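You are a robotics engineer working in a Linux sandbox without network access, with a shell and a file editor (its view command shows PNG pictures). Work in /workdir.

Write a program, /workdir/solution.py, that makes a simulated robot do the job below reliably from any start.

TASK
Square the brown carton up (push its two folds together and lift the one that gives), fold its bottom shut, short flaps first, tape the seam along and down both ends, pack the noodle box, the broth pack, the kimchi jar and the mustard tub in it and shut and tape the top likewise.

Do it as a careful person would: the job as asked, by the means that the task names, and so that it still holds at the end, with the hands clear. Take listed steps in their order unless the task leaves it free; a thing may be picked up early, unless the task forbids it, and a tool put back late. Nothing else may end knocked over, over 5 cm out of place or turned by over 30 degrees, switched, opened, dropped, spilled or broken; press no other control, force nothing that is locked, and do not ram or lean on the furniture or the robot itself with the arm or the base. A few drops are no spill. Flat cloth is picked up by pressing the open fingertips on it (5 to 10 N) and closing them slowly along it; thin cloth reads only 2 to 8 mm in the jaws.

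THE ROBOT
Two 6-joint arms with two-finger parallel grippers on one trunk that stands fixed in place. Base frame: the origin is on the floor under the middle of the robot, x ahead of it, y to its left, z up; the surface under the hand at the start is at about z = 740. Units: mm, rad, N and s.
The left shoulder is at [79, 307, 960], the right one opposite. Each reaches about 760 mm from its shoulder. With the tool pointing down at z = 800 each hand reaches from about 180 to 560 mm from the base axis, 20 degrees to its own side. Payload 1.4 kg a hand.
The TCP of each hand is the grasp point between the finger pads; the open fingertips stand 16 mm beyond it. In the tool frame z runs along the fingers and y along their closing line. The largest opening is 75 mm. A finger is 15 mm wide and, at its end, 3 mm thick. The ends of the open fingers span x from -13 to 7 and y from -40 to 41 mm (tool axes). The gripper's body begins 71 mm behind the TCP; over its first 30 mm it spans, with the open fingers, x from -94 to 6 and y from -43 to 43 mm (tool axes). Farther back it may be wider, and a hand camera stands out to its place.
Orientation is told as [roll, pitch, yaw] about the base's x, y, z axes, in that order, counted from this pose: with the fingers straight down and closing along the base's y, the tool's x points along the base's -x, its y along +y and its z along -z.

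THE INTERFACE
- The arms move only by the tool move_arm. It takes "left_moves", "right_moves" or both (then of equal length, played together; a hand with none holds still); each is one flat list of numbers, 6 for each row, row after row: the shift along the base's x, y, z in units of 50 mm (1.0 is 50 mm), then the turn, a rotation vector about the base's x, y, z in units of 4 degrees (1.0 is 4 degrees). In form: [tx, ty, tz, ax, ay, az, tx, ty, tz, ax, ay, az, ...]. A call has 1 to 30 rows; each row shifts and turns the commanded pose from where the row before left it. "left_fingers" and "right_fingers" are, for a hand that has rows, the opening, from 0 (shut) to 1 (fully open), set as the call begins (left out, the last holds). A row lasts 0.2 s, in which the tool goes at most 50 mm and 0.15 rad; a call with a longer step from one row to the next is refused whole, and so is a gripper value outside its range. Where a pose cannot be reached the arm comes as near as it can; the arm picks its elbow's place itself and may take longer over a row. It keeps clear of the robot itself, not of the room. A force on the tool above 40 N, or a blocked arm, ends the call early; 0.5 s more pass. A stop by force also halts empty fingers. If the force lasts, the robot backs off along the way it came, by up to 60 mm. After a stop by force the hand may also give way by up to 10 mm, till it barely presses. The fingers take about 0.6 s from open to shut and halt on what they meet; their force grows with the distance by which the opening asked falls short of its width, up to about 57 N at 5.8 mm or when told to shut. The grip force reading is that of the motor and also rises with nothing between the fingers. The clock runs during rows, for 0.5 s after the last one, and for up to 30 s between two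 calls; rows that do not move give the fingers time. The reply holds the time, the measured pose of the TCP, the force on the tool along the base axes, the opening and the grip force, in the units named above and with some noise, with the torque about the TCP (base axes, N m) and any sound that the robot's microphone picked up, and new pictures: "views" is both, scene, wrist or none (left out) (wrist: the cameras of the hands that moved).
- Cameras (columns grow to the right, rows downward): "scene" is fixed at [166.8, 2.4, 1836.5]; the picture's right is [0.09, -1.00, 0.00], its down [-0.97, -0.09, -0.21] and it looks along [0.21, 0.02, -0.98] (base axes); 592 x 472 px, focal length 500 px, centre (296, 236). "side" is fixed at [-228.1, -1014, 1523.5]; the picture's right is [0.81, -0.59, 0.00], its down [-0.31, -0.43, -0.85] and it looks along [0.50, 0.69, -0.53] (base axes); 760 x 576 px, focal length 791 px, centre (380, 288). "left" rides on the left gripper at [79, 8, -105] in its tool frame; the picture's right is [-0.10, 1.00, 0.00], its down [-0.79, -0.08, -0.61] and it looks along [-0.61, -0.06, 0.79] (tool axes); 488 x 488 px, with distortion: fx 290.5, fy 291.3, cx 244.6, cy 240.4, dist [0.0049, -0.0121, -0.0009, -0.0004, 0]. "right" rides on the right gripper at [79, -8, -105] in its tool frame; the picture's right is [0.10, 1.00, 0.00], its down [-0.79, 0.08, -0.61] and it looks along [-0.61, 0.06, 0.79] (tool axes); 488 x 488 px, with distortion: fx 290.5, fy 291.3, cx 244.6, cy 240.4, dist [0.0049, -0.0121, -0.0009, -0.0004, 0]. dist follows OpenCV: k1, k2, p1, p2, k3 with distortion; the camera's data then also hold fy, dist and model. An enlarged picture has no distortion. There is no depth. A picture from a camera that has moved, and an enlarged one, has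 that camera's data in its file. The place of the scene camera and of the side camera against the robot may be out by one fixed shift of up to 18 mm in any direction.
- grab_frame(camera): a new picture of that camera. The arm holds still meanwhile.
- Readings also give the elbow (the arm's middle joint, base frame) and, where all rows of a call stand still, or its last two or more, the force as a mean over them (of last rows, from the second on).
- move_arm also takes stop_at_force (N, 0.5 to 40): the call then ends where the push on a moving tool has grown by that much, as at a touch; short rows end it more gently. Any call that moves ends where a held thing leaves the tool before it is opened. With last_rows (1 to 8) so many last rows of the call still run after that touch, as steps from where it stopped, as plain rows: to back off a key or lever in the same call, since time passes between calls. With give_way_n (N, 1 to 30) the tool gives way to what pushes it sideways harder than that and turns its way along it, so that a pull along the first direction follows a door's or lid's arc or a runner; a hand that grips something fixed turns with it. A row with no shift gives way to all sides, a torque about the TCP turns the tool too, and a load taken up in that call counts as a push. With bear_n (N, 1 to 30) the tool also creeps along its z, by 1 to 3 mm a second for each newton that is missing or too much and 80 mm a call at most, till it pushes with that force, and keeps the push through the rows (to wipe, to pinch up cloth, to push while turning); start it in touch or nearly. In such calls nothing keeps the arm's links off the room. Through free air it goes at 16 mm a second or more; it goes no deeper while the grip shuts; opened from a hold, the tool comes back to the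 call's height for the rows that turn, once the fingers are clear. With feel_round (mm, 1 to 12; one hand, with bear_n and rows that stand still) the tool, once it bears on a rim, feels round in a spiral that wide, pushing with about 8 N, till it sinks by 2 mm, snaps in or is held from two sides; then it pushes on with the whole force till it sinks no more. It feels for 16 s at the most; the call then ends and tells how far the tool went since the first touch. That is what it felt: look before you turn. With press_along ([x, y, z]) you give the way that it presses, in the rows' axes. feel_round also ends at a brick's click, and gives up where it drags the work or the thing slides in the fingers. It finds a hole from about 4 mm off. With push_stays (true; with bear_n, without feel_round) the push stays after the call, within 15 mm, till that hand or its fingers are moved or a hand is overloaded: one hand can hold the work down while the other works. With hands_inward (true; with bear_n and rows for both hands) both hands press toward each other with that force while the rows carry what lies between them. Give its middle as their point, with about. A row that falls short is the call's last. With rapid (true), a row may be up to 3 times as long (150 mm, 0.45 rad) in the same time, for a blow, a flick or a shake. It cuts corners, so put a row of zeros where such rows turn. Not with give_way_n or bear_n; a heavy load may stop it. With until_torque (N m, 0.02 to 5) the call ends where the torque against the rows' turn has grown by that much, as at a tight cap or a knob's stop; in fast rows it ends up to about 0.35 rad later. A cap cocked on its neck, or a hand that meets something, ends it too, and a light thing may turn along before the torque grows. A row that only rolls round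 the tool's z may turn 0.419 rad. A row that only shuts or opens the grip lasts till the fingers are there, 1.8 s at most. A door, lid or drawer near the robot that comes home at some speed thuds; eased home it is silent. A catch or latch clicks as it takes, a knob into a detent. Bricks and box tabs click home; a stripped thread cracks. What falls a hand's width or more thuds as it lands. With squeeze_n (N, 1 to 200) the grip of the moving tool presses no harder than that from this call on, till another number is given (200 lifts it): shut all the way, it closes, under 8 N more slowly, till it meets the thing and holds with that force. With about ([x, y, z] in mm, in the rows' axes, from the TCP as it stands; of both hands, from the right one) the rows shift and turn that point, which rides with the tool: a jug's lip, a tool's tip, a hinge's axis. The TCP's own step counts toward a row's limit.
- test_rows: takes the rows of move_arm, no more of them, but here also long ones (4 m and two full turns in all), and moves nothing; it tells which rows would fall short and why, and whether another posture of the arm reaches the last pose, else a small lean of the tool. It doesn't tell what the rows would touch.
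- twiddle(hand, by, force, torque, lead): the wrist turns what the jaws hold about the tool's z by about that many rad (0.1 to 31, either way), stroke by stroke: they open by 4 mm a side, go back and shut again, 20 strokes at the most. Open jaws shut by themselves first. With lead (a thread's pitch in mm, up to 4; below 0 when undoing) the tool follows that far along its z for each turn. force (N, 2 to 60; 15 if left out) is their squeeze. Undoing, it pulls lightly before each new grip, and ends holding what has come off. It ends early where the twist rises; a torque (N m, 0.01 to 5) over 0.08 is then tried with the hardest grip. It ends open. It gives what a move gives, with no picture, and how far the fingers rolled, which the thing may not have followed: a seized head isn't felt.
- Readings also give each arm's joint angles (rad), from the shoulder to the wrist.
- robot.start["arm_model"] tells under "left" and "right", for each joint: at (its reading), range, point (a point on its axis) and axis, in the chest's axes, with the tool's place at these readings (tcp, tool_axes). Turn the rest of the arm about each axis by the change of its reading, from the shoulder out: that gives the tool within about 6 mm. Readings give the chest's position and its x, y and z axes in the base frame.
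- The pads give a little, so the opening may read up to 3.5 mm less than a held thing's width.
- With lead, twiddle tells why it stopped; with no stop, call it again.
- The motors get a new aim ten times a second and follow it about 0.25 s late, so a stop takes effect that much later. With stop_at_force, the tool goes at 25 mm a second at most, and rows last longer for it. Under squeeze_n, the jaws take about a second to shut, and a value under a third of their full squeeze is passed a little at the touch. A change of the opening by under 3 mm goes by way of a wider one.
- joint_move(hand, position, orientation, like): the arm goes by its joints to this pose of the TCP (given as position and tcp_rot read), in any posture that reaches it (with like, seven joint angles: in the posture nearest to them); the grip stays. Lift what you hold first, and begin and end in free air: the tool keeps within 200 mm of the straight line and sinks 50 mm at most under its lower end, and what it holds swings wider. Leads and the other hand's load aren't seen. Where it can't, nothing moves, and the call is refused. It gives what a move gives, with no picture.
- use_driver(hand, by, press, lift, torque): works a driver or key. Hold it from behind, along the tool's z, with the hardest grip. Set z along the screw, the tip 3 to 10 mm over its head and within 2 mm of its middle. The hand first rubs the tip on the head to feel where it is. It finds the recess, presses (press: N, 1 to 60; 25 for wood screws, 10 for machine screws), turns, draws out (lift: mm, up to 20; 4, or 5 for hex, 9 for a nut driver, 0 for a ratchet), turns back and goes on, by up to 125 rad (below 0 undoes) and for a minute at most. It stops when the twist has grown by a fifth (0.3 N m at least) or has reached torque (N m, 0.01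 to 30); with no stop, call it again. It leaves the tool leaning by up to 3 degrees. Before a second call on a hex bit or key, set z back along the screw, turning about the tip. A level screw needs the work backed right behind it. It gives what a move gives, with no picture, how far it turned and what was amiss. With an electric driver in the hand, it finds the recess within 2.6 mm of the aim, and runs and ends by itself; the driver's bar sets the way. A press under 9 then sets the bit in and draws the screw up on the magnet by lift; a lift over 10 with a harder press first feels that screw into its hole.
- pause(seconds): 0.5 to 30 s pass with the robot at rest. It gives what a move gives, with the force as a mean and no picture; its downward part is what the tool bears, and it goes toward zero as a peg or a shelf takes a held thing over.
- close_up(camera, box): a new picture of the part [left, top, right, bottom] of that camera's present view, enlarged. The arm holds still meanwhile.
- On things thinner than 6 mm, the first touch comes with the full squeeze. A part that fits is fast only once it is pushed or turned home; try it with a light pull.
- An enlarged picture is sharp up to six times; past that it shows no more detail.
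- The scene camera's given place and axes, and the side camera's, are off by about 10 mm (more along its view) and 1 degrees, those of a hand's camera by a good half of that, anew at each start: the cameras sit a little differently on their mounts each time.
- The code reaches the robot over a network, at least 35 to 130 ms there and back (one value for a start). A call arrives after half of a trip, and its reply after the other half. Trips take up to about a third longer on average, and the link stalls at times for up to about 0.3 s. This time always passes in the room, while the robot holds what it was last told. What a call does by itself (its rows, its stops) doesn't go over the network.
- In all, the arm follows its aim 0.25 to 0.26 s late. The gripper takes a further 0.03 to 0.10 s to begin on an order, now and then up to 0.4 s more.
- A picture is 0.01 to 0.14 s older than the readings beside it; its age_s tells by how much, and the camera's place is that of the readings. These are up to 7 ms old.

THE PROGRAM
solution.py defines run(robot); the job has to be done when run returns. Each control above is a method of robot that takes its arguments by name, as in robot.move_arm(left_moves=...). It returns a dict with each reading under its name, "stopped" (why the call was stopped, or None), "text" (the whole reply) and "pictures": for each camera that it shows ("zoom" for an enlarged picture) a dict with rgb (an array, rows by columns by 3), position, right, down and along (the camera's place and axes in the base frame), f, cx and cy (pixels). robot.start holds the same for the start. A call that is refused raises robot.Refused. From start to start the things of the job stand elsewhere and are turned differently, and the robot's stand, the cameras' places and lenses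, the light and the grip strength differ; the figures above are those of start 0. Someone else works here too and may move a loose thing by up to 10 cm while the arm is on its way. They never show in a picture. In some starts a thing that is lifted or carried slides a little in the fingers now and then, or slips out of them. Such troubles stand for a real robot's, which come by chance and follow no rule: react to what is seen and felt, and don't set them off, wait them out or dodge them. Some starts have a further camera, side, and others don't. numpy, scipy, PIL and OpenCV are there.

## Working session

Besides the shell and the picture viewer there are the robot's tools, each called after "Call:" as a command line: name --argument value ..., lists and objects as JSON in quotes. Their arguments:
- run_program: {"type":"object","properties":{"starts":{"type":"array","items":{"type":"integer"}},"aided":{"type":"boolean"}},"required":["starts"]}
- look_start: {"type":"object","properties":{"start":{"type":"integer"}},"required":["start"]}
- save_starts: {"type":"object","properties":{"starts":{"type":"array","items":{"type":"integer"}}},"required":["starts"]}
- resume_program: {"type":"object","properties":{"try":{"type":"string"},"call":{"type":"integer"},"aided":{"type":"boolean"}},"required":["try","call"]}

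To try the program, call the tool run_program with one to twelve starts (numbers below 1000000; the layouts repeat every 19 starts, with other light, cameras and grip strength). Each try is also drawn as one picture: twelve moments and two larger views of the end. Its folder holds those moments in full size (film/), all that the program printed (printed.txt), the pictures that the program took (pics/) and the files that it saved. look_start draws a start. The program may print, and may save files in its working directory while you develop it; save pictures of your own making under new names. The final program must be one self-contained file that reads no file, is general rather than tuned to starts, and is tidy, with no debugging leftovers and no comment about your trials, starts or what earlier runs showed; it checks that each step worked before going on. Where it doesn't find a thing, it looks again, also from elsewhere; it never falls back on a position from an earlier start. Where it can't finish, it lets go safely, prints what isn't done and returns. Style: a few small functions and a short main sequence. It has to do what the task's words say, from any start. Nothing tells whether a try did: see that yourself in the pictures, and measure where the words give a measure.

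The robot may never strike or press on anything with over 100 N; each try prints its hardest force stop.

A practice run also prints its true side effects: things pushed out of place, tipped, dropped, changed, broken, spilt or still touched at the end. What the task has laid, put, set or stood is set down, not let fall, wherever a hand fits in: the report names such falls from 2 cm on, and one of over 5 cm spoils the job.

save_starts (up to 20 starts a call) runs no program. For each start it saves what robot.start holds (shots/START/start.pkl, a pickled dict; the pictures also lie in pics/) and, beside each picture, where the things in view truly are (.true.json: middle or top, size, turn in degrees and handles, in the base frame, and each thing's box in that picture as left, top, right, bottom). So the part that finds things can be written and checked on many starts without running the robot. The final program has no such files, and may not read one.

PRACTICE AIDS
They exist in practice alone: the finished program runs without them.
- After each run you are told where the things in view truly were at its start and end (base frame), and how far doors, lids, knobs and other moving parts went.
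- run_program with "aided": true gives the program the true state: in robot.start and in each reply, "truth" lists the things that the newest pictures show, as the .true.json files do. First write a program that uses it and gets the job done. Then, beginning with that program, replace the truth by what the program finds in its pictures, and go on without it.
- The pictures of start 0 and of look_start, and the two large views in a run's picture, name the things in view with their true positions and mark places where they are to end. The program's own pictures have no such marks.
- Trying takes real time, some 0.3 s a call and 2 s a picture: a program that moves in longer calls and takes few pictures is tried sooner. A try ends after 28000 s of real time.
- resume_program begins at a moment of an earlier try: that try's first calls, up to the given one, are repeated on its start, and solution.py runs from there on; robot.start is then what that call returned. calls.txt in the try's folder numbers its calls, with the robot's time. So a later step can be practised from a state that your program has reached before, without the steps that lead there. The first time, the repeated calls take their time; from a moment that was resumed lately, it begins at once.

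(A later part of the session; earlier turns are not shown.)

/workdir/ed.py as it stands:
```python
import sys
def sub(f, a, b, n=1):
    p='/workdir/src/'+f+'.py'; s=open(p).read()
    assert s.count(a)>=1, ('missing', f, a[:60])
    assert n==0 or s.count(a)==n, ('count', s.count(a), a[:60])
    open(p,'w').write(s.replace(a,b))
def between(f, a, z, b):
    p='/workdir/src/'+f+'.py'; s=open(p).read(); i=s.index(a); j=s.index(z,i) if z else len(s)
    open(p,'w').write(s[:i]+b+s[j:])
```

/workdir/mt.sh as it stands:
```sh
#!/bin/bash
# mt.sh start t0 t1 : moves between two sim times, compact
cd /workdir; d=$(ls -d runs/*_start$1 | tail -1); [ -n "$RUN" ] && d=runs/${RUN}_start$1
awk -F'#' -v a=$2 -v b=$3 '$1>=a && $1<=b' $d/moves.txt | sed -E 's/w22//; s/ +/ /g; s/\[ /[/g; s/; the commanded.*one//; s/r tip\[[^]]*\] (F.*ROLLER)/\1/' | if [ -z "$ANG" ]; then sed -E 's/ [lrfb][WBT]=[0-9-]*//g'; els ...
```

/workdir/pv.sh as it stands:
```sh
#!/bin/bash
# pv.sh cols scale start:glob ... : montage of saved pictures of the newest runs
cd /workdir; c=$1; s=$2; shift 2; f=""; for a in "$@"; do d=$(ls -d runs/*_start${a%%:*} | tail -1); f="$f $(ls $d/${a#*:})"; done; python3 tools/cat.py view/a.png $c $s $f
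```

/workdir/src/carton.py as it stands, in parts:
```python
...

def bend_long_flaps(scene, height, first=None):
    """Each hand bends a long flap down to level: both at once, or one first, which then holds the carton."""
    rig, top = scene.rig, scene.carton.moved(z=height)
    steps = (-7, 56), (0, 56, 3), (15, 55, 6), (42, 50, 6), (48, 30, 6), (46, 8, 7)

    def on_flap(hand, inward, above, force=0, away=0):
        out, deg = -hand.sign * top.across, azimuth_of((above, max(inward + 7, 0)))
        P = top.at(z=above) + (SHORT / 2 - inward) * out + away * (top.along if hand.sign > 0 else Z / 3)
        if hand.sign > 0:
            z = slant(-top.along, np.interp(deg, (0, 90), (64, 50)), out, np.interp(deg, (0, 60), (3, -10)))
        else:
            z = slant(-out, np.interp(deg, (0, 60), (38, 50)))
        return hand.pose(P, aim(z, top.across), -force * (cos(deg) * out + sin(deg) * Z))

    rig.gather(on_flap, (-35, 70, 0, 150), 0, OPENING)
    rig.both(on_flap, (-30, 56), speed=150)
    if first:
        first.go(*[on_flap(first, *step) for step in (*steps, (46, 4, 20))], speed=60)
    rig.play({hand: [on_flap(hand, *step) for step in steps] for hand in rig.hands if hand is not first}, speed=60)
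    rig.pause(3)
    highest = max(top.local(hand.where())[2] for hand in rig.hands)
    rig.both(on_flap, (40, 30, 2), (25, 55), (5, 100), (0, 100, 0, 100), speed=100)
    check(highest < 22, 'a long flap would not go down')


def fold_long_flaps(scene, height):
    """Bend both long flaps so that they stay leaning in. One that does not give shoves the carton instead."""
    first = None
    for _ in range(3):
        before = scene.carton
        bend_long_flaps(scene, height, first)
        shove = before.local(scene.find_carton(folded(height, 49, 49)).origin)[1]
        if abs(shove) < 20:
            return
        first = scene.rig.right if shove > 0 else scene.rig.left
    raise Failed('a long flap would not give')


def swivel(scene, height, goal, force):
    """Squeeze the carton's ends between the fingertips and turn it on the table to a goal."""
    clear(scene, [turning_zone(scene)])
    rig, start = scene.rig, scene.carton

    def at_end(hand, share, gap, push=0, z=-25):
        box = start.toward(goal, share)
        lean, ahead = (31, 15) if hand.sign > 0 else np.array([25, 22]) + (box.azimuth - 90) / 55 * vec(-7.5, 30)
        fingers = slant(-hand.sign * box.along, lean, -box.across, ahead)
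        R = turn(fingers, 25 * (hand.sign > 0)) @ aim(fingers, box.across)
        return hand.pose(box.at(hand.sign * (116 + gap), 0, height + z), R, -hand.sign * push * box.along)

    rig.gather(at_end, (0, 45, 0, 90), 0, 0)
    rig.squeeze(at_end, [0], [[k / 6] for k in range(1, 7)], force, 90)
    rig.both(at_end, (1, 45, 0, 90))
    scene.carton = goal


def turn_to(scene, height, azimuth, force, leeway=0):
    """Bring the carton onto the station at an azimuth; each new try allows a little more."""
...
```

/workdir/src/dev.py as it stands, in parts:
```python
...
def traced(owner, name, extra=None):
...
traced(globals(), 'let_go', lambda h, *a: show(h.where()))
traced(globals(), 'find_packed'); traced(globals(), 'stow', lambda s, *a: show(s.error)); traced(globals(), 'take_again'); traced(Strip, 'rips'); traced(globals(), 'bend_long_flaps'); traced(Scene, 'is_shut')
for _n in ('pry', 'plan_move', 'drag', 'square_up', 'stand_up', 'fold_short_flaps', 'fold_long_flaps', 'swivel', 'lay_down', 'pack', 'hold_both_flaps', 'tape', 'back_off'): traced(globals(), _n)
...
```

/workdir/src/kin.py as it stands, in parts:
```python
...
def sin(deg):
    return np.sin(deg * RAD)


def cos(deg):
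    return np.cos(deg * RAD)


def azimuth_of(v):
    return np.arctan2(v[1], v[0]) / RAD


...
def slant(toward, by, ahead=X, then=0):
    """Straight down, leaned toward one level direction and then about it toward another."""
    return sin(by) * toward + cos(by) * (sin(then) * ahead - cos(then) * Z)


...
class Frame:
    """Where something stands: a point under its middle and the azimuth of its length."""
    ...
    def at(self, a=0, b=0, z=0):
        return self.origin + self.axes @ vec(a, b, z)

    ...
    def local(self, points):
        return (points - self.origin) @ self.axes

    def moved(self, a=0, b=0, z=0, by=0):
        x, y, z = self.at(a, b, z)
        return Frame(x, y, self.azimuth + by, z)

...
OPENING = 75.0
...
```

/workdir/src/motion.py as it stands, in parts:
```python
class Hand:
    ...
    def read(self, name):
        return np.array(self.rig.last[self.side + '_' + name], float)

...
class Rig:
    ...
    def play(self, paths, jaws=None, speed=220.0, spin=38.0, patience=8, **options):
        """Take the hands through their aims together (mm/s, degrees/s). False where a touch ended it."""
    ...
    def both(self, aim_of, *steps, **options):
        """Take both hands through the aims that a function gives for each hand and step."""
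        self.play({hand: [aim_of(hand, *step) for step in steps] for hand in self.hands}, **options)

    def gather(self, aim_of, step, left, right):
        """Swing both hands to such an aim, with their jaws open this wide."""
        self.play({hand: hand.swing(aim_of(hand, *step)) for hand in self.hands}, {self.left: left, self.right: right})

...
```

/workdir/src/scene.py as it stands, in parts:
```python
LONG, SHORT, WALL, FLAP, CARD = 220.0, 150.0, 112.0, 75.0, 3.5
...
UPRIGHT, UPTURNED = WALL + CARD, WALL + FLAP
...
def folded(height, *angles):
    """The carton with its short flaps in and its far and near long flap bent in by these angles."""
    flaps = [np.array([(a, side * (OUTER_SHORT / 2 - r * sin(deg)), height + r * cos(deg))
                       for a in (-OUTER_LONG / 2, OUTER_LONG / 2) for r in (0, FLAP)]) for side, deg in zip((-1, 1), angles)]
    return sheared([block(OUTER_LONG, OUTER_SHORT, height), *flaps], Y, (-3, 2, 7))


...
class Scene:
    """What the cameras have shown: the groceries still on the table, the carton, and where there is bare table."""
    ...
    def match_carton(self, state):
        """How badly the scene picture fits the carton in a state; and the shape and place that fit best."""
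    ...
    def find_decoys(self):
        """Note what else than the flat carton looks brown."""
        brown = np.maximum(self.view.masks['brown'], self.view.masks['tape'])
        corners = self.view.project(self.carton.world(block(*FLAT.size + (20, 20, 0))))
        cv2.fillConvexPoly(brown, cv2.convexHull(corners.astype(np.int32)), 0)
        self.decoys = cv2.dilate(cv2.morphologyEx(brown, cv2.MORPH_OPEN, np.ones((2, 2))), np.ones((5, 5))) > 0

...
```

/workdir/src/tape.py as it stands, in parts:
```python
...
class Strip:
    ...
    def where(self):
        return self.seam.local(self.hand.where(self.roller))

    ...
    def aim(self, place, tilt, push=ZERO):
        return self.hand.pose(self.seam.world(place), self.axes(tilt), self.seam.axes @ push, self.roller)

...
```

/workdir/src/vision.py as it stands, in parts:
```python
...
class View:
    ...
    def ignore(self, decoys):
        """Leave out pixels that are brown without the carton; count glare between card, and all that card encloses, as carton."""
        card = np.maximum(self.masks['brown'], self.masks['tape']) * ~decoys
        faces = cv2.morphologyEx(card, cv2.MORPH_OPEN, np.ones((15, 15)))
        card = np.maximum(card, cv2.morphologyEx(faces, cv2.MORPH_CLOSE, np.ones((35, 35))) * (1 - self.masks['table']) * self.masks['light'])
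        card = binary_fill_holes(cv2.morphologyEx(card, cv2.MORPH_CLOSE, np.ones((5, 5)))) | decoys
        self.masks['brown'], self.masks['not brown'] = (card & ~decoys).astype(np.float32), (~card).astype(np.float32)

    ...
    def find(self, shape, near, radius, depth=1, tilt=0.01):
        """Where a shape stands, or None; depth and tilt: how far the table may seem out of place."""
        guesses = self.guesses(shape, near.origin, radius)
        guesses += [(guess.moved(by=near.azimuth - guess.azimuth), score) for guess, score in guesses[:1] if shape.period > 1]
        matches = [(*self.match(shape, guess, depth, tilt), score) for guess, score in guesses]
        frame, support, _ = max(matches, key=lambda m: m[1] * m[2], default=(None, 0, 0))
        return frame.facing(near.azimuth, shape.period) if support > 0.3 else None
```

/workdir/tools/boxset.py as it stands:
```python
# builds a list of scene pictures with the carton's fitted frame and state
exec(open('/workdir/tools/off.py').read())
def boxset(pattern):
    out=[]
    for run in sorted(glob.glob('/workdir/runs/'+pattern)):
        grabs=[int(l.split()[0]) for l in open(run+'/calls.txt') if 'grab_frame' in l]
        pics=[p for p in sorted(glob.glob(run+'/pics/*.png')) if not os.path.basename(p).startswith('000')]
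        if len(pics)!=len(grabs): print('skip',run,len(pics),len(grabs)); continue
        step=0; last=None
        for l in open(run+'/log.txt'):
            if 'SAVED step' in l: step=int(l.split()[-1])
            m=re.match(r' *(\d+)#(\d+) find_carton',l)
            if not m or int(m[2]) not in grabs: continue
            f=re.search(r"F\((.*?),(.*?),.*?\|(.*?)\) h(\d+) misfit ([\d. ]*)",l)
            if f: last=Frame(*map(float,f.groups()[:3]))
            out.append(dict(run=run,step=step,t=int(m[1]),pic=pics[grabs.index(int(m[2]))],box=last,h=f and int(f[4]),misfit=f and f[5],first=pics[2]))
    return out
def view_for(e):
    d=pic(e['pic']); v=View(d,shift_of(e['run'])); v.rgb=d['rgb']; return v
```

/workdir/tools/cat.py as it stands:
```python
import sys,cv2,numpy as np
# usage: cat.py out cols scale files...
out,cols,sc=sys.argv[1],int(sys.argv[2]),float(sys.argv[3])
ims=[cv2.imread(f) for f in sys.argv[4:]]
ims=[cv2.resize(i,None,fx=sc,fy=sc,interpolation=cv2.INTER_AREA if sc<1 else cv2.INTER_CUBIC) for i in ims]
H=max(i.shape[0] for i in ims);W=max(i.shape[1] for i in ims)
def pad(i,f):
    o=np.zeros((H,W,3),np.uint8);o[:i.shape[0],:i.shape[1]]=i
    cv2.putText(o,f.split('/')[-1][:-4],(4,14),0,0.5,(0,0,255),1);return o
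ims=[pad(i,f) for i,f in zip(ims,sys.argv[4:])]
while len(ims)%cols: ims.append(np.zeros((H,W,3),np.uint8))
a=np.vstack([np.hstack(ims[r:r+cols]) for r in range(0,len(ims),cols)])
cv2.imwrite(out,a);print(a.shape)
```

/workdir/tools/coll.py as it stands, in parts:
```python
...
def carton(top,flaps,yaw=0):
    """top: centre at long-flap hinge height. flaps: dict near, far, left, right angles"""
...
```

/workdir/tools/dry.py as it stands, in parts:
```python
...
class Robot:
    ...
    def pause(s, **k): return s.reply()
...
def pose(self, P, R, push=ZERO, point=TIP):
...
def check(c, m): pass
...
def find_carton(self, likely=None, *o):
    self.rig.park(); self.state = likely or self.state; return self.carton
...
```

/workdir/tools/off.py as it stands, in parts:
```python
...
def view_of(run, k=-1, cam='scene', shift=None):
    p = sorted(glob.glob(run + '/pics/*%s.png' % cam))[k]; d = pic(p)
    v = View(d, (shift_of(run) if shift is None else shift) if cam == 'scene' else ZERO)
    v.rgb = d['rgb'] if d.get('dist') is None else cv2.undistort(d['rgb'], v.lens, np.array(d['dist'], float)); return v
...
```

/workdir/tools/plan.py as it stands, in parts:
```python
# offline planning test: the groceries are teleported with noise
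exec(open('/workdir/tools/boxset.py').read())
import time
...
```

```bash
cd /workdir && cat > tools/flaptest.py <<'E'
exec(open('/workdir/tools/boxset.py').read())
class R: hands=()
for e in boxset('07[01]_*'):
    if e['h'] in (236, 165) and e['box'] is not None and abs(e['box'].azimuth - 90) < 20:
        h = UPTURNED if e['h'] == 236 else UPRIGHT
        sc = Scene(None); sc.view = view_of(e['run'], 3); f = sc.view.find(FLAT, sc.carton, 300); sc.carton = Frame(*f.origin[:2], f.azimuth); sc.find_decoys()
        sc.view = view_for(e); sc.view.ignore(sc.decoys); sc.carton = e['box']
        r = [sc.match_carton(folded(h, *a)) for a in ((49, 49), (0, 49), (49, 0))]
        print(e['run'][-11:], e['t'], *['%.1f@%.0f' % (m, p.origin[0]) for m, _, p in r], flush=True)
E
timeout 500 python3 tools/flaptest.py 2>&1 | awk '{printf "%s | ", $0} NR%3==0 {print ""}' | sed 's/_start/./g'
```

```text
070.21 288 2.4@394 5.3@399 2.5@396 | 070.25 209 1.7@413 4.6@414 1.8@413 | 070.26 246 1.4@368 3.8@361 1.4@368 | 
070.26 900 1.5@393 4.0@390 1.7@393 | 070.28 254 1.3@388 1.5@388 3.0@393 | 070.29 246 1.7@394 5.3@395 1.7@394 | 
070.31 261 2.1@433 4.7@425 2.2@433 | 070.32 245 1.2@401 1.4@401 4.8@403 | 070.33 217 5.4@348 1.9@328 6.8@358 | 
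070.34 244 2.0@404 4.9@389 1.8@404 | 070.35 258 1.5@391 3.7@394 1.6@391 | 070.38 327 1.3@381 1.9@380 2.1@381 | 
070.39 314 1.4@382 4.7@362 1.3@382 | 071.21 292 2.5@392 5.6@396 2.5@393 | 071.21 937 2.3@400 5.7@404 2.4@400 | 
071.25 211 1.7@409 4.8@411 1.8@409 | 071.28 256 1.5@374 1.4@375 3.1@381 | 071.28 882 1.3@404 0.9@405 3.1@411 | 
071.29 250 1.7@396 5.3@397 1.8@397 | 071.29 881 2.2@409 6.7@412 2.6@410 | 071.31 289 3.7@417 2.0@394 3.7@417 | 
071.31 316 2.8@388 2.6@370 2.6@388 | 071.31 344 2.0@354 3.1@344 1.9@355 | 071.31 346 2.0@354 3.1@343 1.9@355 | 
071.31 369 4.5@267 4.9@251 4.4@267 | 071.31 397 4.5@263 4.4@253 4.2@262 | 071.31 421 4.4@263 4.4@253 4.2@262 | 
071.31 443 4.4@263 4.3@253 4.2@262 | 071.31 465 4.4@262 4.4@252 4.2@262 | 071.31 488 4.3@262 4.3@252 4.1@262 | 
071.31 490 4.3@262 4.3@252 4.1@262 | 071.31 513 4.3@262 4.3@252 4.1@261 | 071.31 536 4.3@262 4.3@252 4.1@262 | 
071.31 558 4.3@262 4.3@252 4.1@261 | 071.31 581 4.3@262 4.2@252 4.1@262 | 071.31 583 4.3@262 4.2@252 4.1@261 | 
071.31 606 4.3@262 4.2@252 4.1@261 | 071.31 628 4.3@262 4.2@252 4.1@261 | 071.31 651 4.3@262 4.2@251 4.1@261 | 
071.31 673 4.3@262 4.2@251 4.1@261 | 071.31 676 4.3@262 4.2@251 4.1@261 | 071.31 698 4.2@261 4.2@250 4.1@261 | 
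071.31 721 4.2@261 4.2@250 4.0@261 | 071.31 744 4.2@262 4.2@250 4.0@261 | 071.31 767 4.1@262 4.2@250 3.9@261 | 
071.31 769 4.2@262 4.2@250 4.0@261 | 071.31 792 4.2@262 4.2@250 3.9@261 | 071.31 815 4.1@262 4.1@250 4.0@261 | 
071.31 838 4.1@261 4.2@250 3.9@260 | 071.31 860 4.1@261 4.1@250 3.9@260 | 071.31 863 4.1@261 4.1@250 3.9@260 | 
071.32 240 1.3@404 1.4@403 4.8@405 | 071.32 883 1.3@404 1.3@404 4.6@402 | 071.33 220 4.9@344 2.4@324 6.2@353 | 
071.33 248 3.4@309 4.5@283 3.5@309 | 071.33 276 2.8@293 6.9@282 2.9@293 | 071.34 250 2.1@406 5.6@382 1.8@406 | 
071.35 325 1.5@393 3.6@396 1.6@393 | 071.35 1008 1.5@406 5.0@394 1.6@406 | 071.38 334 1.3@393 2.1@392 1.8@394 | 
071.39 308 1.6@385 4.8@367 1.4@385 | 071.39 1583 2.4@409 5.7@395 2.3@409 | 071.43 268 1.9@392 5.6@363 1.8@392 | 
```

```bash
cd /workdir && python3 - <<'E'
exec(open('/workdir/ed.py').read())
between('carton', 'def bend_long_flaps(', 'def swivel(', '''def fold_long_flaps(scene, height):
    """Each hand in turn bends a long flap down to level, so that it stays leaning in, while the other backs the carton up."""
    turn_to(scene, height, 90, 6, leeway=6)
    rig, top = scene.rig, scene.carton.moved(z=height)
    steps = (-7, 56), (0, 56, 3), (15, 55, 6), (42, 50, 6), (48, 30, 6), (46, 8, 7)

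    def on_flap(hand, inward, above, force=0, away=0):
        out, deg = -hand.sign * top.across, azimuth_of((abs(above), max(inward + 7, 0)))
        P = top.at(z=above) + (SHORT / 2 - inward) * out + away * (top.along if hand.sign > 0 else Z / 3)
        if hand.sign > 0:
            z = slant(-top.along, np.interp(deg, (0, 90), (64, 50)), out, np.interp(deg, (0, 60), (3, -10)))
        else:
            z = slant(-out, np.interp(deg, (0, 60), (38 if above > 0 else 32, 50)))
        return hand.pose(P, aim(z, top.across), -force * (cos(deg) * out + sin(deg) * Z))

    rig.gather(on_flap, (-35, 70, 0, 150), 0, OPENING)
    for hand, other, low, aside in ((rig.right, rig.left, 16, 30), (rig.left, rig.right, -18, 0)):
        rig.play({hand: [on_flap(hand, -30, 56)], other: [on_flap(other, -25, z, 0, aside) for z in (56, low)]}, speed=150)
        rig.play({hand: [on_flap(hand, *step) for step in steps],
                  other: [on_flap(other, -7, low, force, aside) for force in (0, 3, 4.5, 3, 1, 0)]}, speed=60)
        rig.pause(3)
        reached = top.local(hand.where())[2]
        rig.play({hand: [on_flap(hand, *step) for step in ((40, 30, 2), (25, 55), (5, 80), (-25, 80))],
                  other: [on_flap(other, -25, z, 0, aside) for z in (low, 56, 80)]}, speed=120)
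        check(reached < 22, 'a long flap would not go down')
    rig.both(on_flap, (-10, 110, 0, 100))
    found = scene.find_carton(folded(height, 49, 49), folded(height, 0, 49), folded(height, 49, 0))
    check(abs(top.local(found.origin)[1]) < 35, 'a long flap would not give')


''')
sub('dev', " traced(globals(), 'bend_long_flaps');", "")
E
export RUN=071; f() { sed -E 's/ +/ /g; s/\([0-9.]*,\[ 0 0 [0-9]*\],R\)//; s/FAILED Failed/!/' | cut -c1-${1:-140}; }; awk '/SAVED step 7/{f=1} f' runs/071_start33/log.txt | grep -v "back_off\|find_carton" | uniq | head -12 | f; awk '/SAVED step 10/{f=1} f' runs/071_start33/log.txt | uniq| head -8 | f;  ./mt.sh 33 915 940 | f 190;  awk '/SAVED step 9/{f=1} f' runs/071_start34/log.txt | grep -v "back_off\|find_carton" | uniq | head -16 | f
```

```text
551#245 ======== SAVED step 7
551#245 plan_move noodle box -> (,F(356,144,740|-16)) 
556#247 wrist noodle b F(395,177,742|0) true ([388.0, 186.0, 757.0], -2.0, 0)
558#249 wrist noodle b F(391,176,741|-0) true ([388.0, 186.0, 757.0], -2.0, 0)
563#251 pick_up l noodle box  875 -> 741.07 w48.2 mount[-5 4 -2]
572#255 let_go l 40 -> None [357 141 759]
578#259 plan_move noodle box -> (,F(356,144,740|-16)) 
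583#261 wrist noodle b F(363,141,744|-16) true ([357.0, 153.0, 757.0], -18.0, 0)
585#263 wrist noodle b F(359,140,742|-16) true ([357.0, 153.0, 757.0], -18.0, 0)
590#265 pick_up l noodle box  875 -> 742.40 w48.2 mount[-4 5 -3]
599#269 let_go l 40 -> None [357 143 757]
604#273 pack noodle box ! the right hand cannot grip the noodle box
915#410 ======== SAVED step 10
915#410 plan_move mustard tub -> (,F(428,96,740|-0)) 
932#412 wrist mustard F(587,273,755|0) true ([548.0, 276.0, 760.0], -20.0, 0)
932#412 pick_up l mustard tub  875 ! the mustard tub is not where it was
932#412 pack mustard tub ! the mustard tub is not where it was
939#417 back_off ! stopped in row 3 (left hand): the force on the tool passed its limit at 40 N (the readings are from after the stop); the 
 File "solution.py", line 1699, in _traced_play
 try: return _play(rig, paths, *a, **k)
932#411 pick_up l tip[557 276 833] F[-4 1 -1] w75 BOX[403 -173 797 92]
935#414 relax l tip[567 275 832] F[3 0 -1] w75 
936#415 grip l tip[571 274 835] F[-2 0 -2] w75 
937#416 shift l tip[597 273 875] F[-18 0 -8] w75 SLACK-0.19 
939#417 back_off l tip[603 273 984] F[-2 0 -2] w75 stopped in row 3 (left hand): the force on the tool passed its limit at 40 N (t
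712#323 ======== SAVED step 9
712#323 plan_move kimchi jar -> (,F(380,132,740|0)) 
718#325 wrist kimchi j F(380,193,745|0) true ([383.0, 189.0, 770.0], 57.0, 0)
720#327 wrist kimchi j F(381,192,742|0) true ([383.0, 189.0, 770.0], 57.0, 0)
725#329 pick_up l kimchi jar  875 -> 742.43 w53.2 mount[-1 1 3]
733#333 let_go l 40 -> None [379 130 783]
739#337 plan_move kimchi jar -> (,F(380,132,740|0)) 
744#339 wrist kimchi j F(380,133,745|-0) true ([382.0, 128.0, 770.0], 57.0, 0)
746#341 wrist kimchi j F(381,131,744|0) true ([382.0, 128.0, 770.0], 57.0, 0)
750#343 pick_up l kimchi jar  875 -> 743.76 w53.2 mount[-1 1 1]
759#347 let_go l 40 -> None [381 132 787]
764#351 pack kimchi jar ! the right hand cannot grip the kimchi jar
766#353 plan_move kimchi jar -> (,F(380,132,740|0)) 
771#355 wrist kimchi j F(380,134,745|0) true ([381.0, 129.0, 770.0], 57.0, 0)
773#357 wrist kimchi j F(381,132,743|0) true ([381.0, 129.0, 770.0], 57.0, 0)
778#359 pick_up l kimchi jar  875 -> 743.08 w53.2 mount[-1 1 2]
```

```bash
cd /workdir && grep -n "^9[0-3][0-9]#" runs/071_start33/moves.txt | sed -E 's/ +/ /g' | cut -c1-260 | tail -9; sed -n '409,418p' runs/071_start33/calls.txt | cut -c1-250; ./pv.sh 3 0.6 $(ls runs/071_start33/s*.jpg | tail -3 | sed 's/.*\//33:/')
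```

```text
329:906#405 grip r tip[ 358 -171 792] F[-0 -0 3] w53 
330:908#406 grip r tip[ 357 -171 793] F[1 0 2] w63 
331:910#407 stow r tip[ 360 -171 964] F[-0 -1 -0] w63 BOX[ 403 -173 797 92] rW=88 lW=88 fT=-9
332:913#408 look r tip[ 181 -534 1005] F[-0 -1 1] w63 BOX[ 480 -167 797 92] rW=88
333:932#411 pick_up l tip[557 276 833] F[-4 1 -1] w75 BOX[ 403 -173 797 92] rW=88 lW=88
334:935#414 relax l tip[567 275 832] F[ 3 0 -1] w75 
335:936#415 grip l tip[571 274 835] F[-2 0 -2] w75 
336:937#416 shift l tip[597 273 875] F[-18 0 -8] w75 SLACK-0.19 
337:939#417 back_off l tip[603 273 984] F[-2 0 -2] w75 stopped in row 3 (left hand): the force on the tool passed its limit at 40 N (the readings are from after the stop); the commanded BOX[ 480 -167 797 92] rW=88
409 913.3 s grab_frame
410 914.6 s pause
411 932.2 s move_arm
412 932.2 s grab_frame
413 933.9 s pause
414 934.7 s move_arm
415 936.1 s move_arm
416 937.3 s move_arm
417 938.9 s move_arm
418 939.0 s grab_frame
(439, 1599, 3)
```

View /workdir/view/a.png

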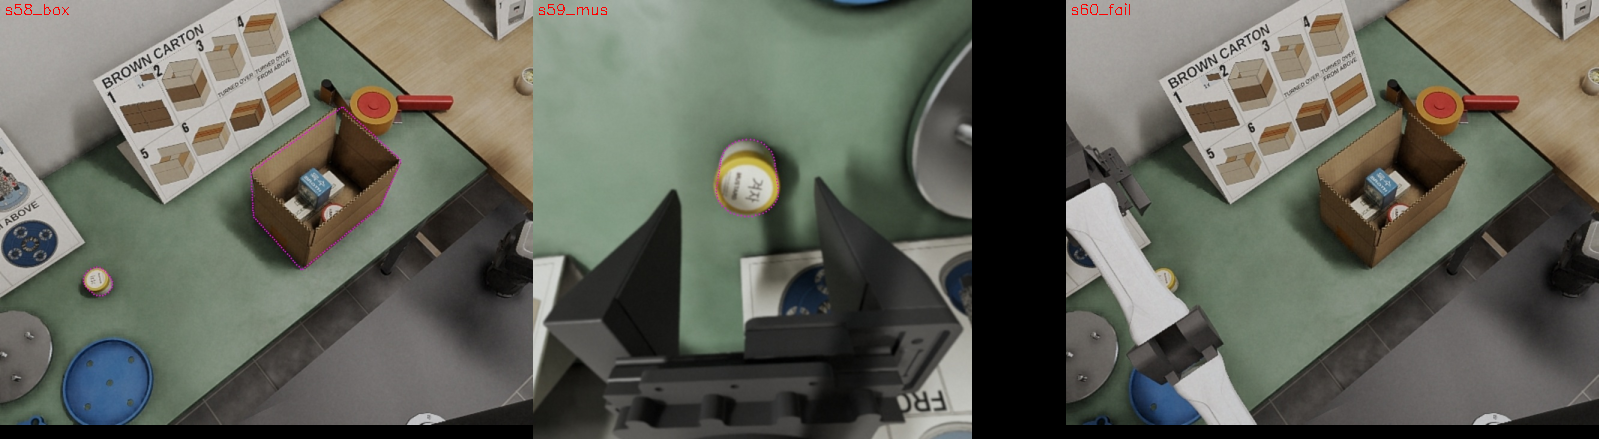

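```bash
cd /workdir && wc -l src/*.py && cat src/kin.py src/motion.py
```

```text
  267 src/carton.py
  205 src/dev.py
  245 src/goods.py
  189 src/kin.py
   93 src/main.py
  209 src/motion.py
  190 src/scene.py
  269 src/tape.py
  159 src/vision.py
 1826 total
"""Square up, fold, tape, pack and shut a carton with two arms.

Millimetres, newtons and degrees in the robot's base frame; joint angles are in radians.
"""
import re
from collections import namedtuple
from itertools import product

import cv2
import numpy as np
from scipy.ndimage import binary_fill_holes, distance_transform_edt, uniform_filter1d
from scipy.optimize import least_squares
from scipy.spatial.transform import Rotation

TABLE = 740.0
X, Y, Z = np.eye(3)
ZERO = np.zeros(3)
DOWN, DOWNWARD = np.diag([-1.0, 1.0, -1.0]), [0, 0, -1]
RAD = np.pi / 180


class Failed(Exception):
    """A step of the job did not work."""


def check(condition, complaint):
    if not condition:
        raise Failed(complaint)


# ---------------------------------------------------------------- geometry

def vec(*a):
    return np.array(a, float)


def norm(v):
    return np.linalg.norm(v)


def unit(v):
    return np.asarray(v, float) / norm(v)


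def sin(deg):
    return np.sin(deg * RAD)


def cos(deg):
    return np.cos(deg * RAD)


def azimuth_of(v):
    return np.arctan2(v[1], v[0]) / RAD


def turn(axis, deg):
    return cv2.Rodrigues(unit(axis) * deg * RAD)[0]


def rotvec(R):
    return Rotation.from_matrix(R).as_rotvec()


def aim(z, x):
    """Tool axes with the fingers along z and the camera's side toward x."""
    z = unit(z)
    x = unit(x - np.dot(x, z) * z)
    return np.column_stack([x, np.cross(z, x), z])


def slant(toward, by, ahead=X, then=0):
    """Straight down, leaned toward one level direction and then about it toward another."""
    return sin(by) * toward + cos(by) * (sin(then) * ahead - cos(then) * Z)


def block(length, width, height, at=ZERO):
    return np.array(list(product((-length / 2, length / 2), (-width / 2, width / 2), (0, height)))) + at


def drum(width, height, at=ZERO):
    return np.array([(width / 2 * cos(a), width / 2 * sin(a), z) for a in range(0, 360, 15) for z in (0, height)]) + at


def grid(length, width, step):
    """Level offsets of up to a length and a width either way."""
    return np.array(list(product(np.arange(-length, length + 0.1, step), np.arange(-width, width + 0.1, step), [0])))


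class Frame:
    """Where something stands: a point under its middle and the azimuth of its length."""

    def __init__(self, x, y, azimuth=0.0, z=TABLE):
        self.origin, self.azimuth = vec(x, y, z), azimuth
        self.axes = turn(Z, azimuth)
        self.along, self.across = self.axes[:, 0], self.axes[:, 1]

    def at(self, a=0, b=0, z=0):
        return self.origin + self.axes @ vec(a, b, z)

    def world(self, points):
        return self.origin + points @ self.axes.T

    def local(self, points):
        return (points - self.origin) @ self.axes

    def moved(self, a=0, b=0, z=0, by=0):
        x, y, z = self.at(a, b, z)
        return Frame(x, y, self.azimuth + by, z)

    def facing(self, azimuth, period=180):
        """The same, counted the way round that is nearest to an azimuth."""
        return self.moved(by=period * round((azimuth - self.azimuth) / period))

    def toward(self, other, share):
        return self.moved(*share * self.local(other.origin), by=share * (other.azimuth - self.azimuth))

    def distance(self, other):
        return norm((other.origin - self.origin)[:2])


class Zone:
    """An upright block of space, with its corners rounded by a margin."""

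    def __init__(self, frame, length, width, height=500, margin=0):
        self.frame, self.half, self.height, self.margin = frame, vec(length, width) / 2, height, margin

    def gap(self, points):
        local = self.frame.local(points)
        beside = np.linalg.norm(np.maximum(abs(local[:, :2]) - self.half, 0), axis=1) - self.margin
        return np.hypot(np.maximum(beside, 0), np.maximum(local[:, 2] - self.height, 0)).min()


# ---------------------------------------------------------------- the arms

SHOULDER = {'left': vec(60, 300, 960), 'right': vec(60, -300, 960)}
LINKS = [(Z, 20 * X), (Y, 264 * Z), (Y, 252.2 * Z), (Y, 73.9 * Z), (X, ZERO), (Z, vec(44, 0, 166.3))]
LIMITS = np.array([[-2.5, 2.5], [-1.536, 2.06], [0.21, 2.814], [-1.296, 1.776], [-1.536, 1.536], [-2.06, 2.06]])
STIFFNESS = vec(400, 400, 400, 13, 10.5, 10) * 1000
TCP, TIP = ZERO, vec(-3, 0, 16)
OPENING = 75.0


def chain(side, q):
    """Axis and place of each joint, and the tool's pose, at these joint angles."""
    p, R, hinges = SHOULDER[side], np.eye(3), []
    for (axis, link), angle in zip(LINKS, q):
        hinges.append((R @ axis, p))
        R = R @ turn(axis, angle / RAD)
        p = p + R @ link
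    return hinges, (p, R)


def joints(side, p, R):
    """The six joint angles for a tool pose, elbow up; the arm is stretched where the pose is too far."""
    upper, fore, wrist = (link[2] for _, link in LINKS[1:4])
    w = p - R @ LINKS[5][1] - SHOULDER[side]
    L = turn(Z, -azimuth_of(w)) @ R
    pitch = np.arctan2(L[0, 2], L[2, 2]) % (2 * np.pi)
    r = np.hypot(w[0], w[1]) - LINKS[0][1][0] - wrist * np.sin(pitch)
    h = w[2] - wrist * np.cos(pitch)
    bend = np.arccos(np.clip((r * r + h * h - upper ** 2 - fore ** 2) / (2 * upper * fore), -1, 1))
    lift = np.arctan2(r, h) - np.arctan2(fore * np.sin(bend), upper + fore * np.cos(bend))
    across = vec(np.cos(pitch), 0, -np.sin(pitch))
    roll = np.arctan2(-across @ L[:, 1], across @ L[:, 0])
    return vec(azimuth_of(w) * RAD, lift, bend, pitch - lift - bend, -np.arcsin(L[1, 2]), roll)


def slack(side, p, R):
    """How far (rad) the tightest joint is from its end at this pose; below 0: out of reach."""
    q = joints(side, p, R)
    return min((q - LIMITS[:, 0]).min(), (LIMITS[:, 1] - q).min())


def posture(side, P, R, point=TIP, bend=np.zeros(6), margin=0.05):
    """Joint angles that bring a point of the tool to P and leave room for a bend, with axes as near to R as they can be."""
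    low, high = LIMITS[:, 0] + margin - np.minimum(bend, 0), LIMITS[:, 1] - margin - np.maximum(bend, 0)
    q = joints(side, P - R @ point, R)

    def miss(q):
        p, Q = chain(side, q)[1]
        return np.r_[p + Q @ point - P, 30 * rotvec(Q @ R.T)]

    return q if np.all((low <= q) & (q <= high)) else least_squares(miss, np.clip(q, low, high), bounds=(low, high), ftol=1e-3).x


def nearest(side, p, R):
    """A pose, or where it is out of reach one near it that is not."""
    return (p, R) if slack(side, p, R) > 0.02 else chain(side, posture(side, p + R @ TIP, R, margin=0.02))[1]


class Hand:
    """One arm. Its joints are springs, so it is aimed past where it is to be by what its loads bend it.

    An aim is a pair of the TCP's position and axes; p and R are the last one given.
    """

    def __init__(self, rig, side):
        self.rig, self.side, self.sign = rig, side, 1 if side == 'left' else -1
        self.weight, self.centre, self.mount = 0.0, TCP, ZERO
        self.holds = self.source = None
        self.rest = chain(side, vec(self.sign * 1.1, -0.25, 1.65, 1.35, 0, 0))[1]
        self.sync()

    def read(self, name):
        return np.array(self.rig.last[self.side + '_' + name], float)

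    @property
    def axes(self):
        return Rotation.from_euler('xyz', self.read('tcp_rot')).as_matrix() @ DOWN

    @property
    def width(self):
        return float(self.read('grip_width'))

    @property
    def parked(self):
        return norm(self.p - self.rest[0]) < 5

    def where(self, point=TIP):
        return self.read('position') + self.axes @ point

    def outward(self, P):
        return unit((P - SHOULDER[self.side]) * (1, 1, 0))

    def reaches(self, P, R, point=TIP, margin=0):
        return slack(self.side, P - R @ point, R) > 0.06 + margin / 150

    def leaned(self, P, R, point=TIP):
        """Axes R, leaned outward as far as it takes to reach P with them."""
        choices = (turn(np.cross(self.outward(P), Z), lean) @ R for lean in range(0, 60, 3))
        return next((Q for Q in choices if self.reaches(P, Q, point)), R)

    def pose(self, P, R, push=ZERO, point=TIP):
        """The aim that brings a point of the tool to P, with axes R, while it pushes there with this force."""
        bend = np.zeros(6)
        for _ in range(2):
            q = posture(self.side, P, R, point, bend)
            hinges, (p, Q) = chain(self.side, q)
            forces = [(P, push), (p + Q @ self.centre, self.weight * Z)]
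            bend = vec(*[sum(axis @ np.cross(at - place, f) for at, f in forces) for axis, place in hinges]) / STIFFNESS
        return chain(self.side, q + bend)[1]

    def line(self, A, B, R, point=TIP):
        """The aims on the straight way from A to B."""
        return [self.pose(P, self.leaned(P, R, point), point=point) for P in np.linspace(A, B, 2 + int(norm(B - A) / 40))]

    def swing(self, goal, start=None):
        """The aims on the way to a goal when each joint turns evenly."""
        a, b = joints(self.side, *(start or (self.p, self.R))), joints(self.side, *goal)
        steps = 1 + int(abs(b - a).max() / 0.25)
        return [chain(self.side, a + (b - a) * k / steps)[1] for k in range(1, steps)] + [goal]

    def rise(self, height, point=TIP):
        """The aims straight up to a height."""
        here = self.where(point)
        return self.line(here, vec(*here[:2], height), self.axes, point)[1:] if here[2] < height - 5 else [(self.p, self.R)]

    def route(self, P, R, height, point=TIP):
        """The aims up to a height, across and down to P."""
        up, down = self.rise(height, point), self.line(vec(*P[:2], max(height, P[2])), P, R, point)
        return up + self.swing(down[0], up[-1]) + down[1:]

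    def sync(self):
        """Work the aim out from the readings; right only where the tool touches nothing."""
        self.p, self.R = self.pose(self.where(TCP), self.axes, point=TCP)

    def relax(self):
        """Stop pushing."""
        self.go(self.pose(self.where(), self.axes), speed=100)

    def go(self, *aims, jaws=None, **options):
        return self.rig.play({self: list(aims)}, {self: jaws}, **options)

    def shift(self, d, **options):
        return self.go((self.p + d, self.R), **options)

    def leave(self, d, **options):
        """Go by d into free air."""
        self.shift(d, **options)
        self.sync()

    def settle(self, P, R, point=TIP):
        """Bring a point of the free tool closely to P."""
        self.go(self.pose(P, R, point=point), speed=80)
        self.sync()
        self.go(self.pose(P, R, point=point), speed=60)

    def touch(self, d, force):
        """Feel along d; True where the tool seemed to meet something."""
        return not self.shift(d, speed=15, stop_at_force=force)

    def lower(self, drop, force, **options):
        """Creep down till the tool presses with a force, which it must within a drop; gives where its tip then is."""
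        heights = [self.where()[2]]
        while len(heights) < 2 or heights[-2] - heights[-1] > force:
            check(heights[0] - heights[-1] < drop, 'the %s hand met nothing under it' % self.side)
            self.grip(None, 9, bear_n=force, press_along=DOWNWARD, **options)
            heights.append(self.where()[2])
        self.sync()
        return self.where()

    def bear(self, P, R, push, point=TIP, tries=6):
        """From P on, go the way of a push until something takes it; gives where the point then is."""
        way = unit(push)
        for _ in range(tries):
            p, Q = self.pose(P, R, push, point)
            self.go((p, Q), speed=50)
            free, F = self.pose(P, R, point=point)
            gone, give = (self.where(point) - P) @ way, (p + Q @ point - free - F @ point) @ way
            if gone < 0.35 * give:
                return self.where(point)
            P = P + gone * way
        raise Failed('the %s hand did not meet the carton' % self.side)

    def grip(self, jaws, rows=4, **options):
        self.go(*[(self.p, self.R)] * rows, jaws=jaws, **options)


class Rig:
    """Both arms, and what the robot has heard."""

    def __init__(self, robot):
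        self.robot, self.last, self.heard = robot, robot.start, []
        self.hands = self.left, self.right = Hand(self, 'left'), Hand(self, 'right')

    def play(self, paths, jaws=None, speed=220.0, spin=38.0, patience=8, **options):
        """Take the hands through their aims together (mm/s, degrees/s). False where a touch ended it."""
        tracks, call = self.tracks(paths, speed, spin), dict(options)
        for hand, track in tracks.items():
            call[hand.side + '_moves'] = [float(v) for (p0, R0), (p1, R1) in zip(track, track[1:31])
                                          for v in np.r_[(p1 - p0) / 50, rotvec(R1 @ R0.T) / (4 * RAD)]]
            if jaws and jaws.get(hand) is not None:
                call[hand.side + '_fingers'] = min(jaws[hand] / OPENING, 1.0)
        self.last = self.robot.move_arm(**call)
        self.heard += ' '.join(line for line in self.last['text'].split('\n') if 'heard' in line).replace(',', ' ').split()
        if self.last['stopped']:
            for hand in tracks:
                hand.sync()
            check('stop_at_force' in options, self.last['stopped'])
            return False
        short = {m[1]: (int(m[2]), float(m[3])) for m in re.finditer(r'(\w+) hand out of reach.*?row (\d+).*?short by ([\d.]+) mm', self.last['text'])}
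        row = min([30, len(track) - 1] + [row for row, _ in short.values()])
        for hand, track in tracks.items():
            (p0, R0), (p1, R1) = track[row - 1:row + 1]
            back = min(short.get(hand.side, (0, 0))[1] / max(norm(p1 - p0), 1), 1)
            hand.p, hand.R = p1 + back * (p0 - p1), cv2.Rodrigues(back * rotvec(R0 @ R1.T))[0] @ R1
        ended = row == len(track) - 1
        check(all(miss < (6 if ended else 60) and patience for _, miss in short.values()), 'a pose was out of reach')
        rest = {hand: track[row + 1:] for hand, track in tracks.items()}
        return ended or self.play(rest, jaws, speed * 1.01, spin * 1.01, patience - bool(short), **options)

    @staticmethod
    def tracks(paths, speed, spin):
        """The aims of each hand, row by row."""
        tracks = {hand: [(hand.p, hand.R)] for hand in paths}
        for k in range(max(map(len, paths.values()))):
            legs = {hand: (tracks[hand][-1], nearest(hand.side, *path[min(k, len(path) - 1)])) for hand, path in paths.items()}
            seconds = max(max(norm(p1 - p0) / speed, norm(rotvec(R1 @ R0.T)) / (spin * RAD)) for (p0, R0), (p1, R1) in legs.values())
            shares = np.linspace(0, 1, 1 + max(1, int(np.ceil(seconds / 0.2))))[1:]
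            for hand, ((p0, R0), (p1, R1)) in legs.items():
                w = rotvec(R1 @ R0.T)
                tracks[hand] += [nearest(hand.side, p0 + (p1 - p0) * t, cv2.Rodrigues(w * t)[0] @ R0) for t in shares]
        return tracks

    def both(self, aim_of, *steps, **options):
        """Take both hands through the aims that a function gives for each hand and step."""
        self.play({hand: [aim_of(hand, *step) for step in steps] for hand in self.hands}, **options)

    def gather(self, aim_of, step, left, right):
        """Swing both hands to such an aim, with their jaws open this wide."""
        self.play({hand: hand.swing(aim_of(hand, *step)) for hand in self.hands}, {self.left: left, self.right: right})

    def squeeze(self, aim_of, first, steps, force, speed):
        """Press the fingertips toward each other at a first step, and keep up that force through the others."""
        self.both(aim_of, (*first, 24, 0))
        self.both(aim_of, (*first, 0, 0), (*first, 0, force), speed=40)
        self.both(aim_of, *[(*step, 0, force) for step in [first] * 8 + steps], speed=speed, bear_n=force, hands_inward=True)
        self.both(aim_of, (*steps[-1], 0, 0), (*steps[-1], 30, 0), speed=50)
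        for hand in self.hands:
            hand.sync()

    def park(self, *hands):
        """Swing hands, or else both, to their sides, out of the scene camera's view of the table."""
        away = {hand: hand.swing(hand.rest) for hand in hands or self.hands if not hand.parked}
        if away:
            self.play(away)

    def pause(self, seconds):
        self.last = self.robot.pause(seconds=seconds)

    def listen(self):
        """The sounds heard since the last listening."""
        heard, self.heard = self.heard, []
        return heard

    def picture(self, camera):
        return self.robot.grab_frame(camera=camera)['pictures'][camera]
```

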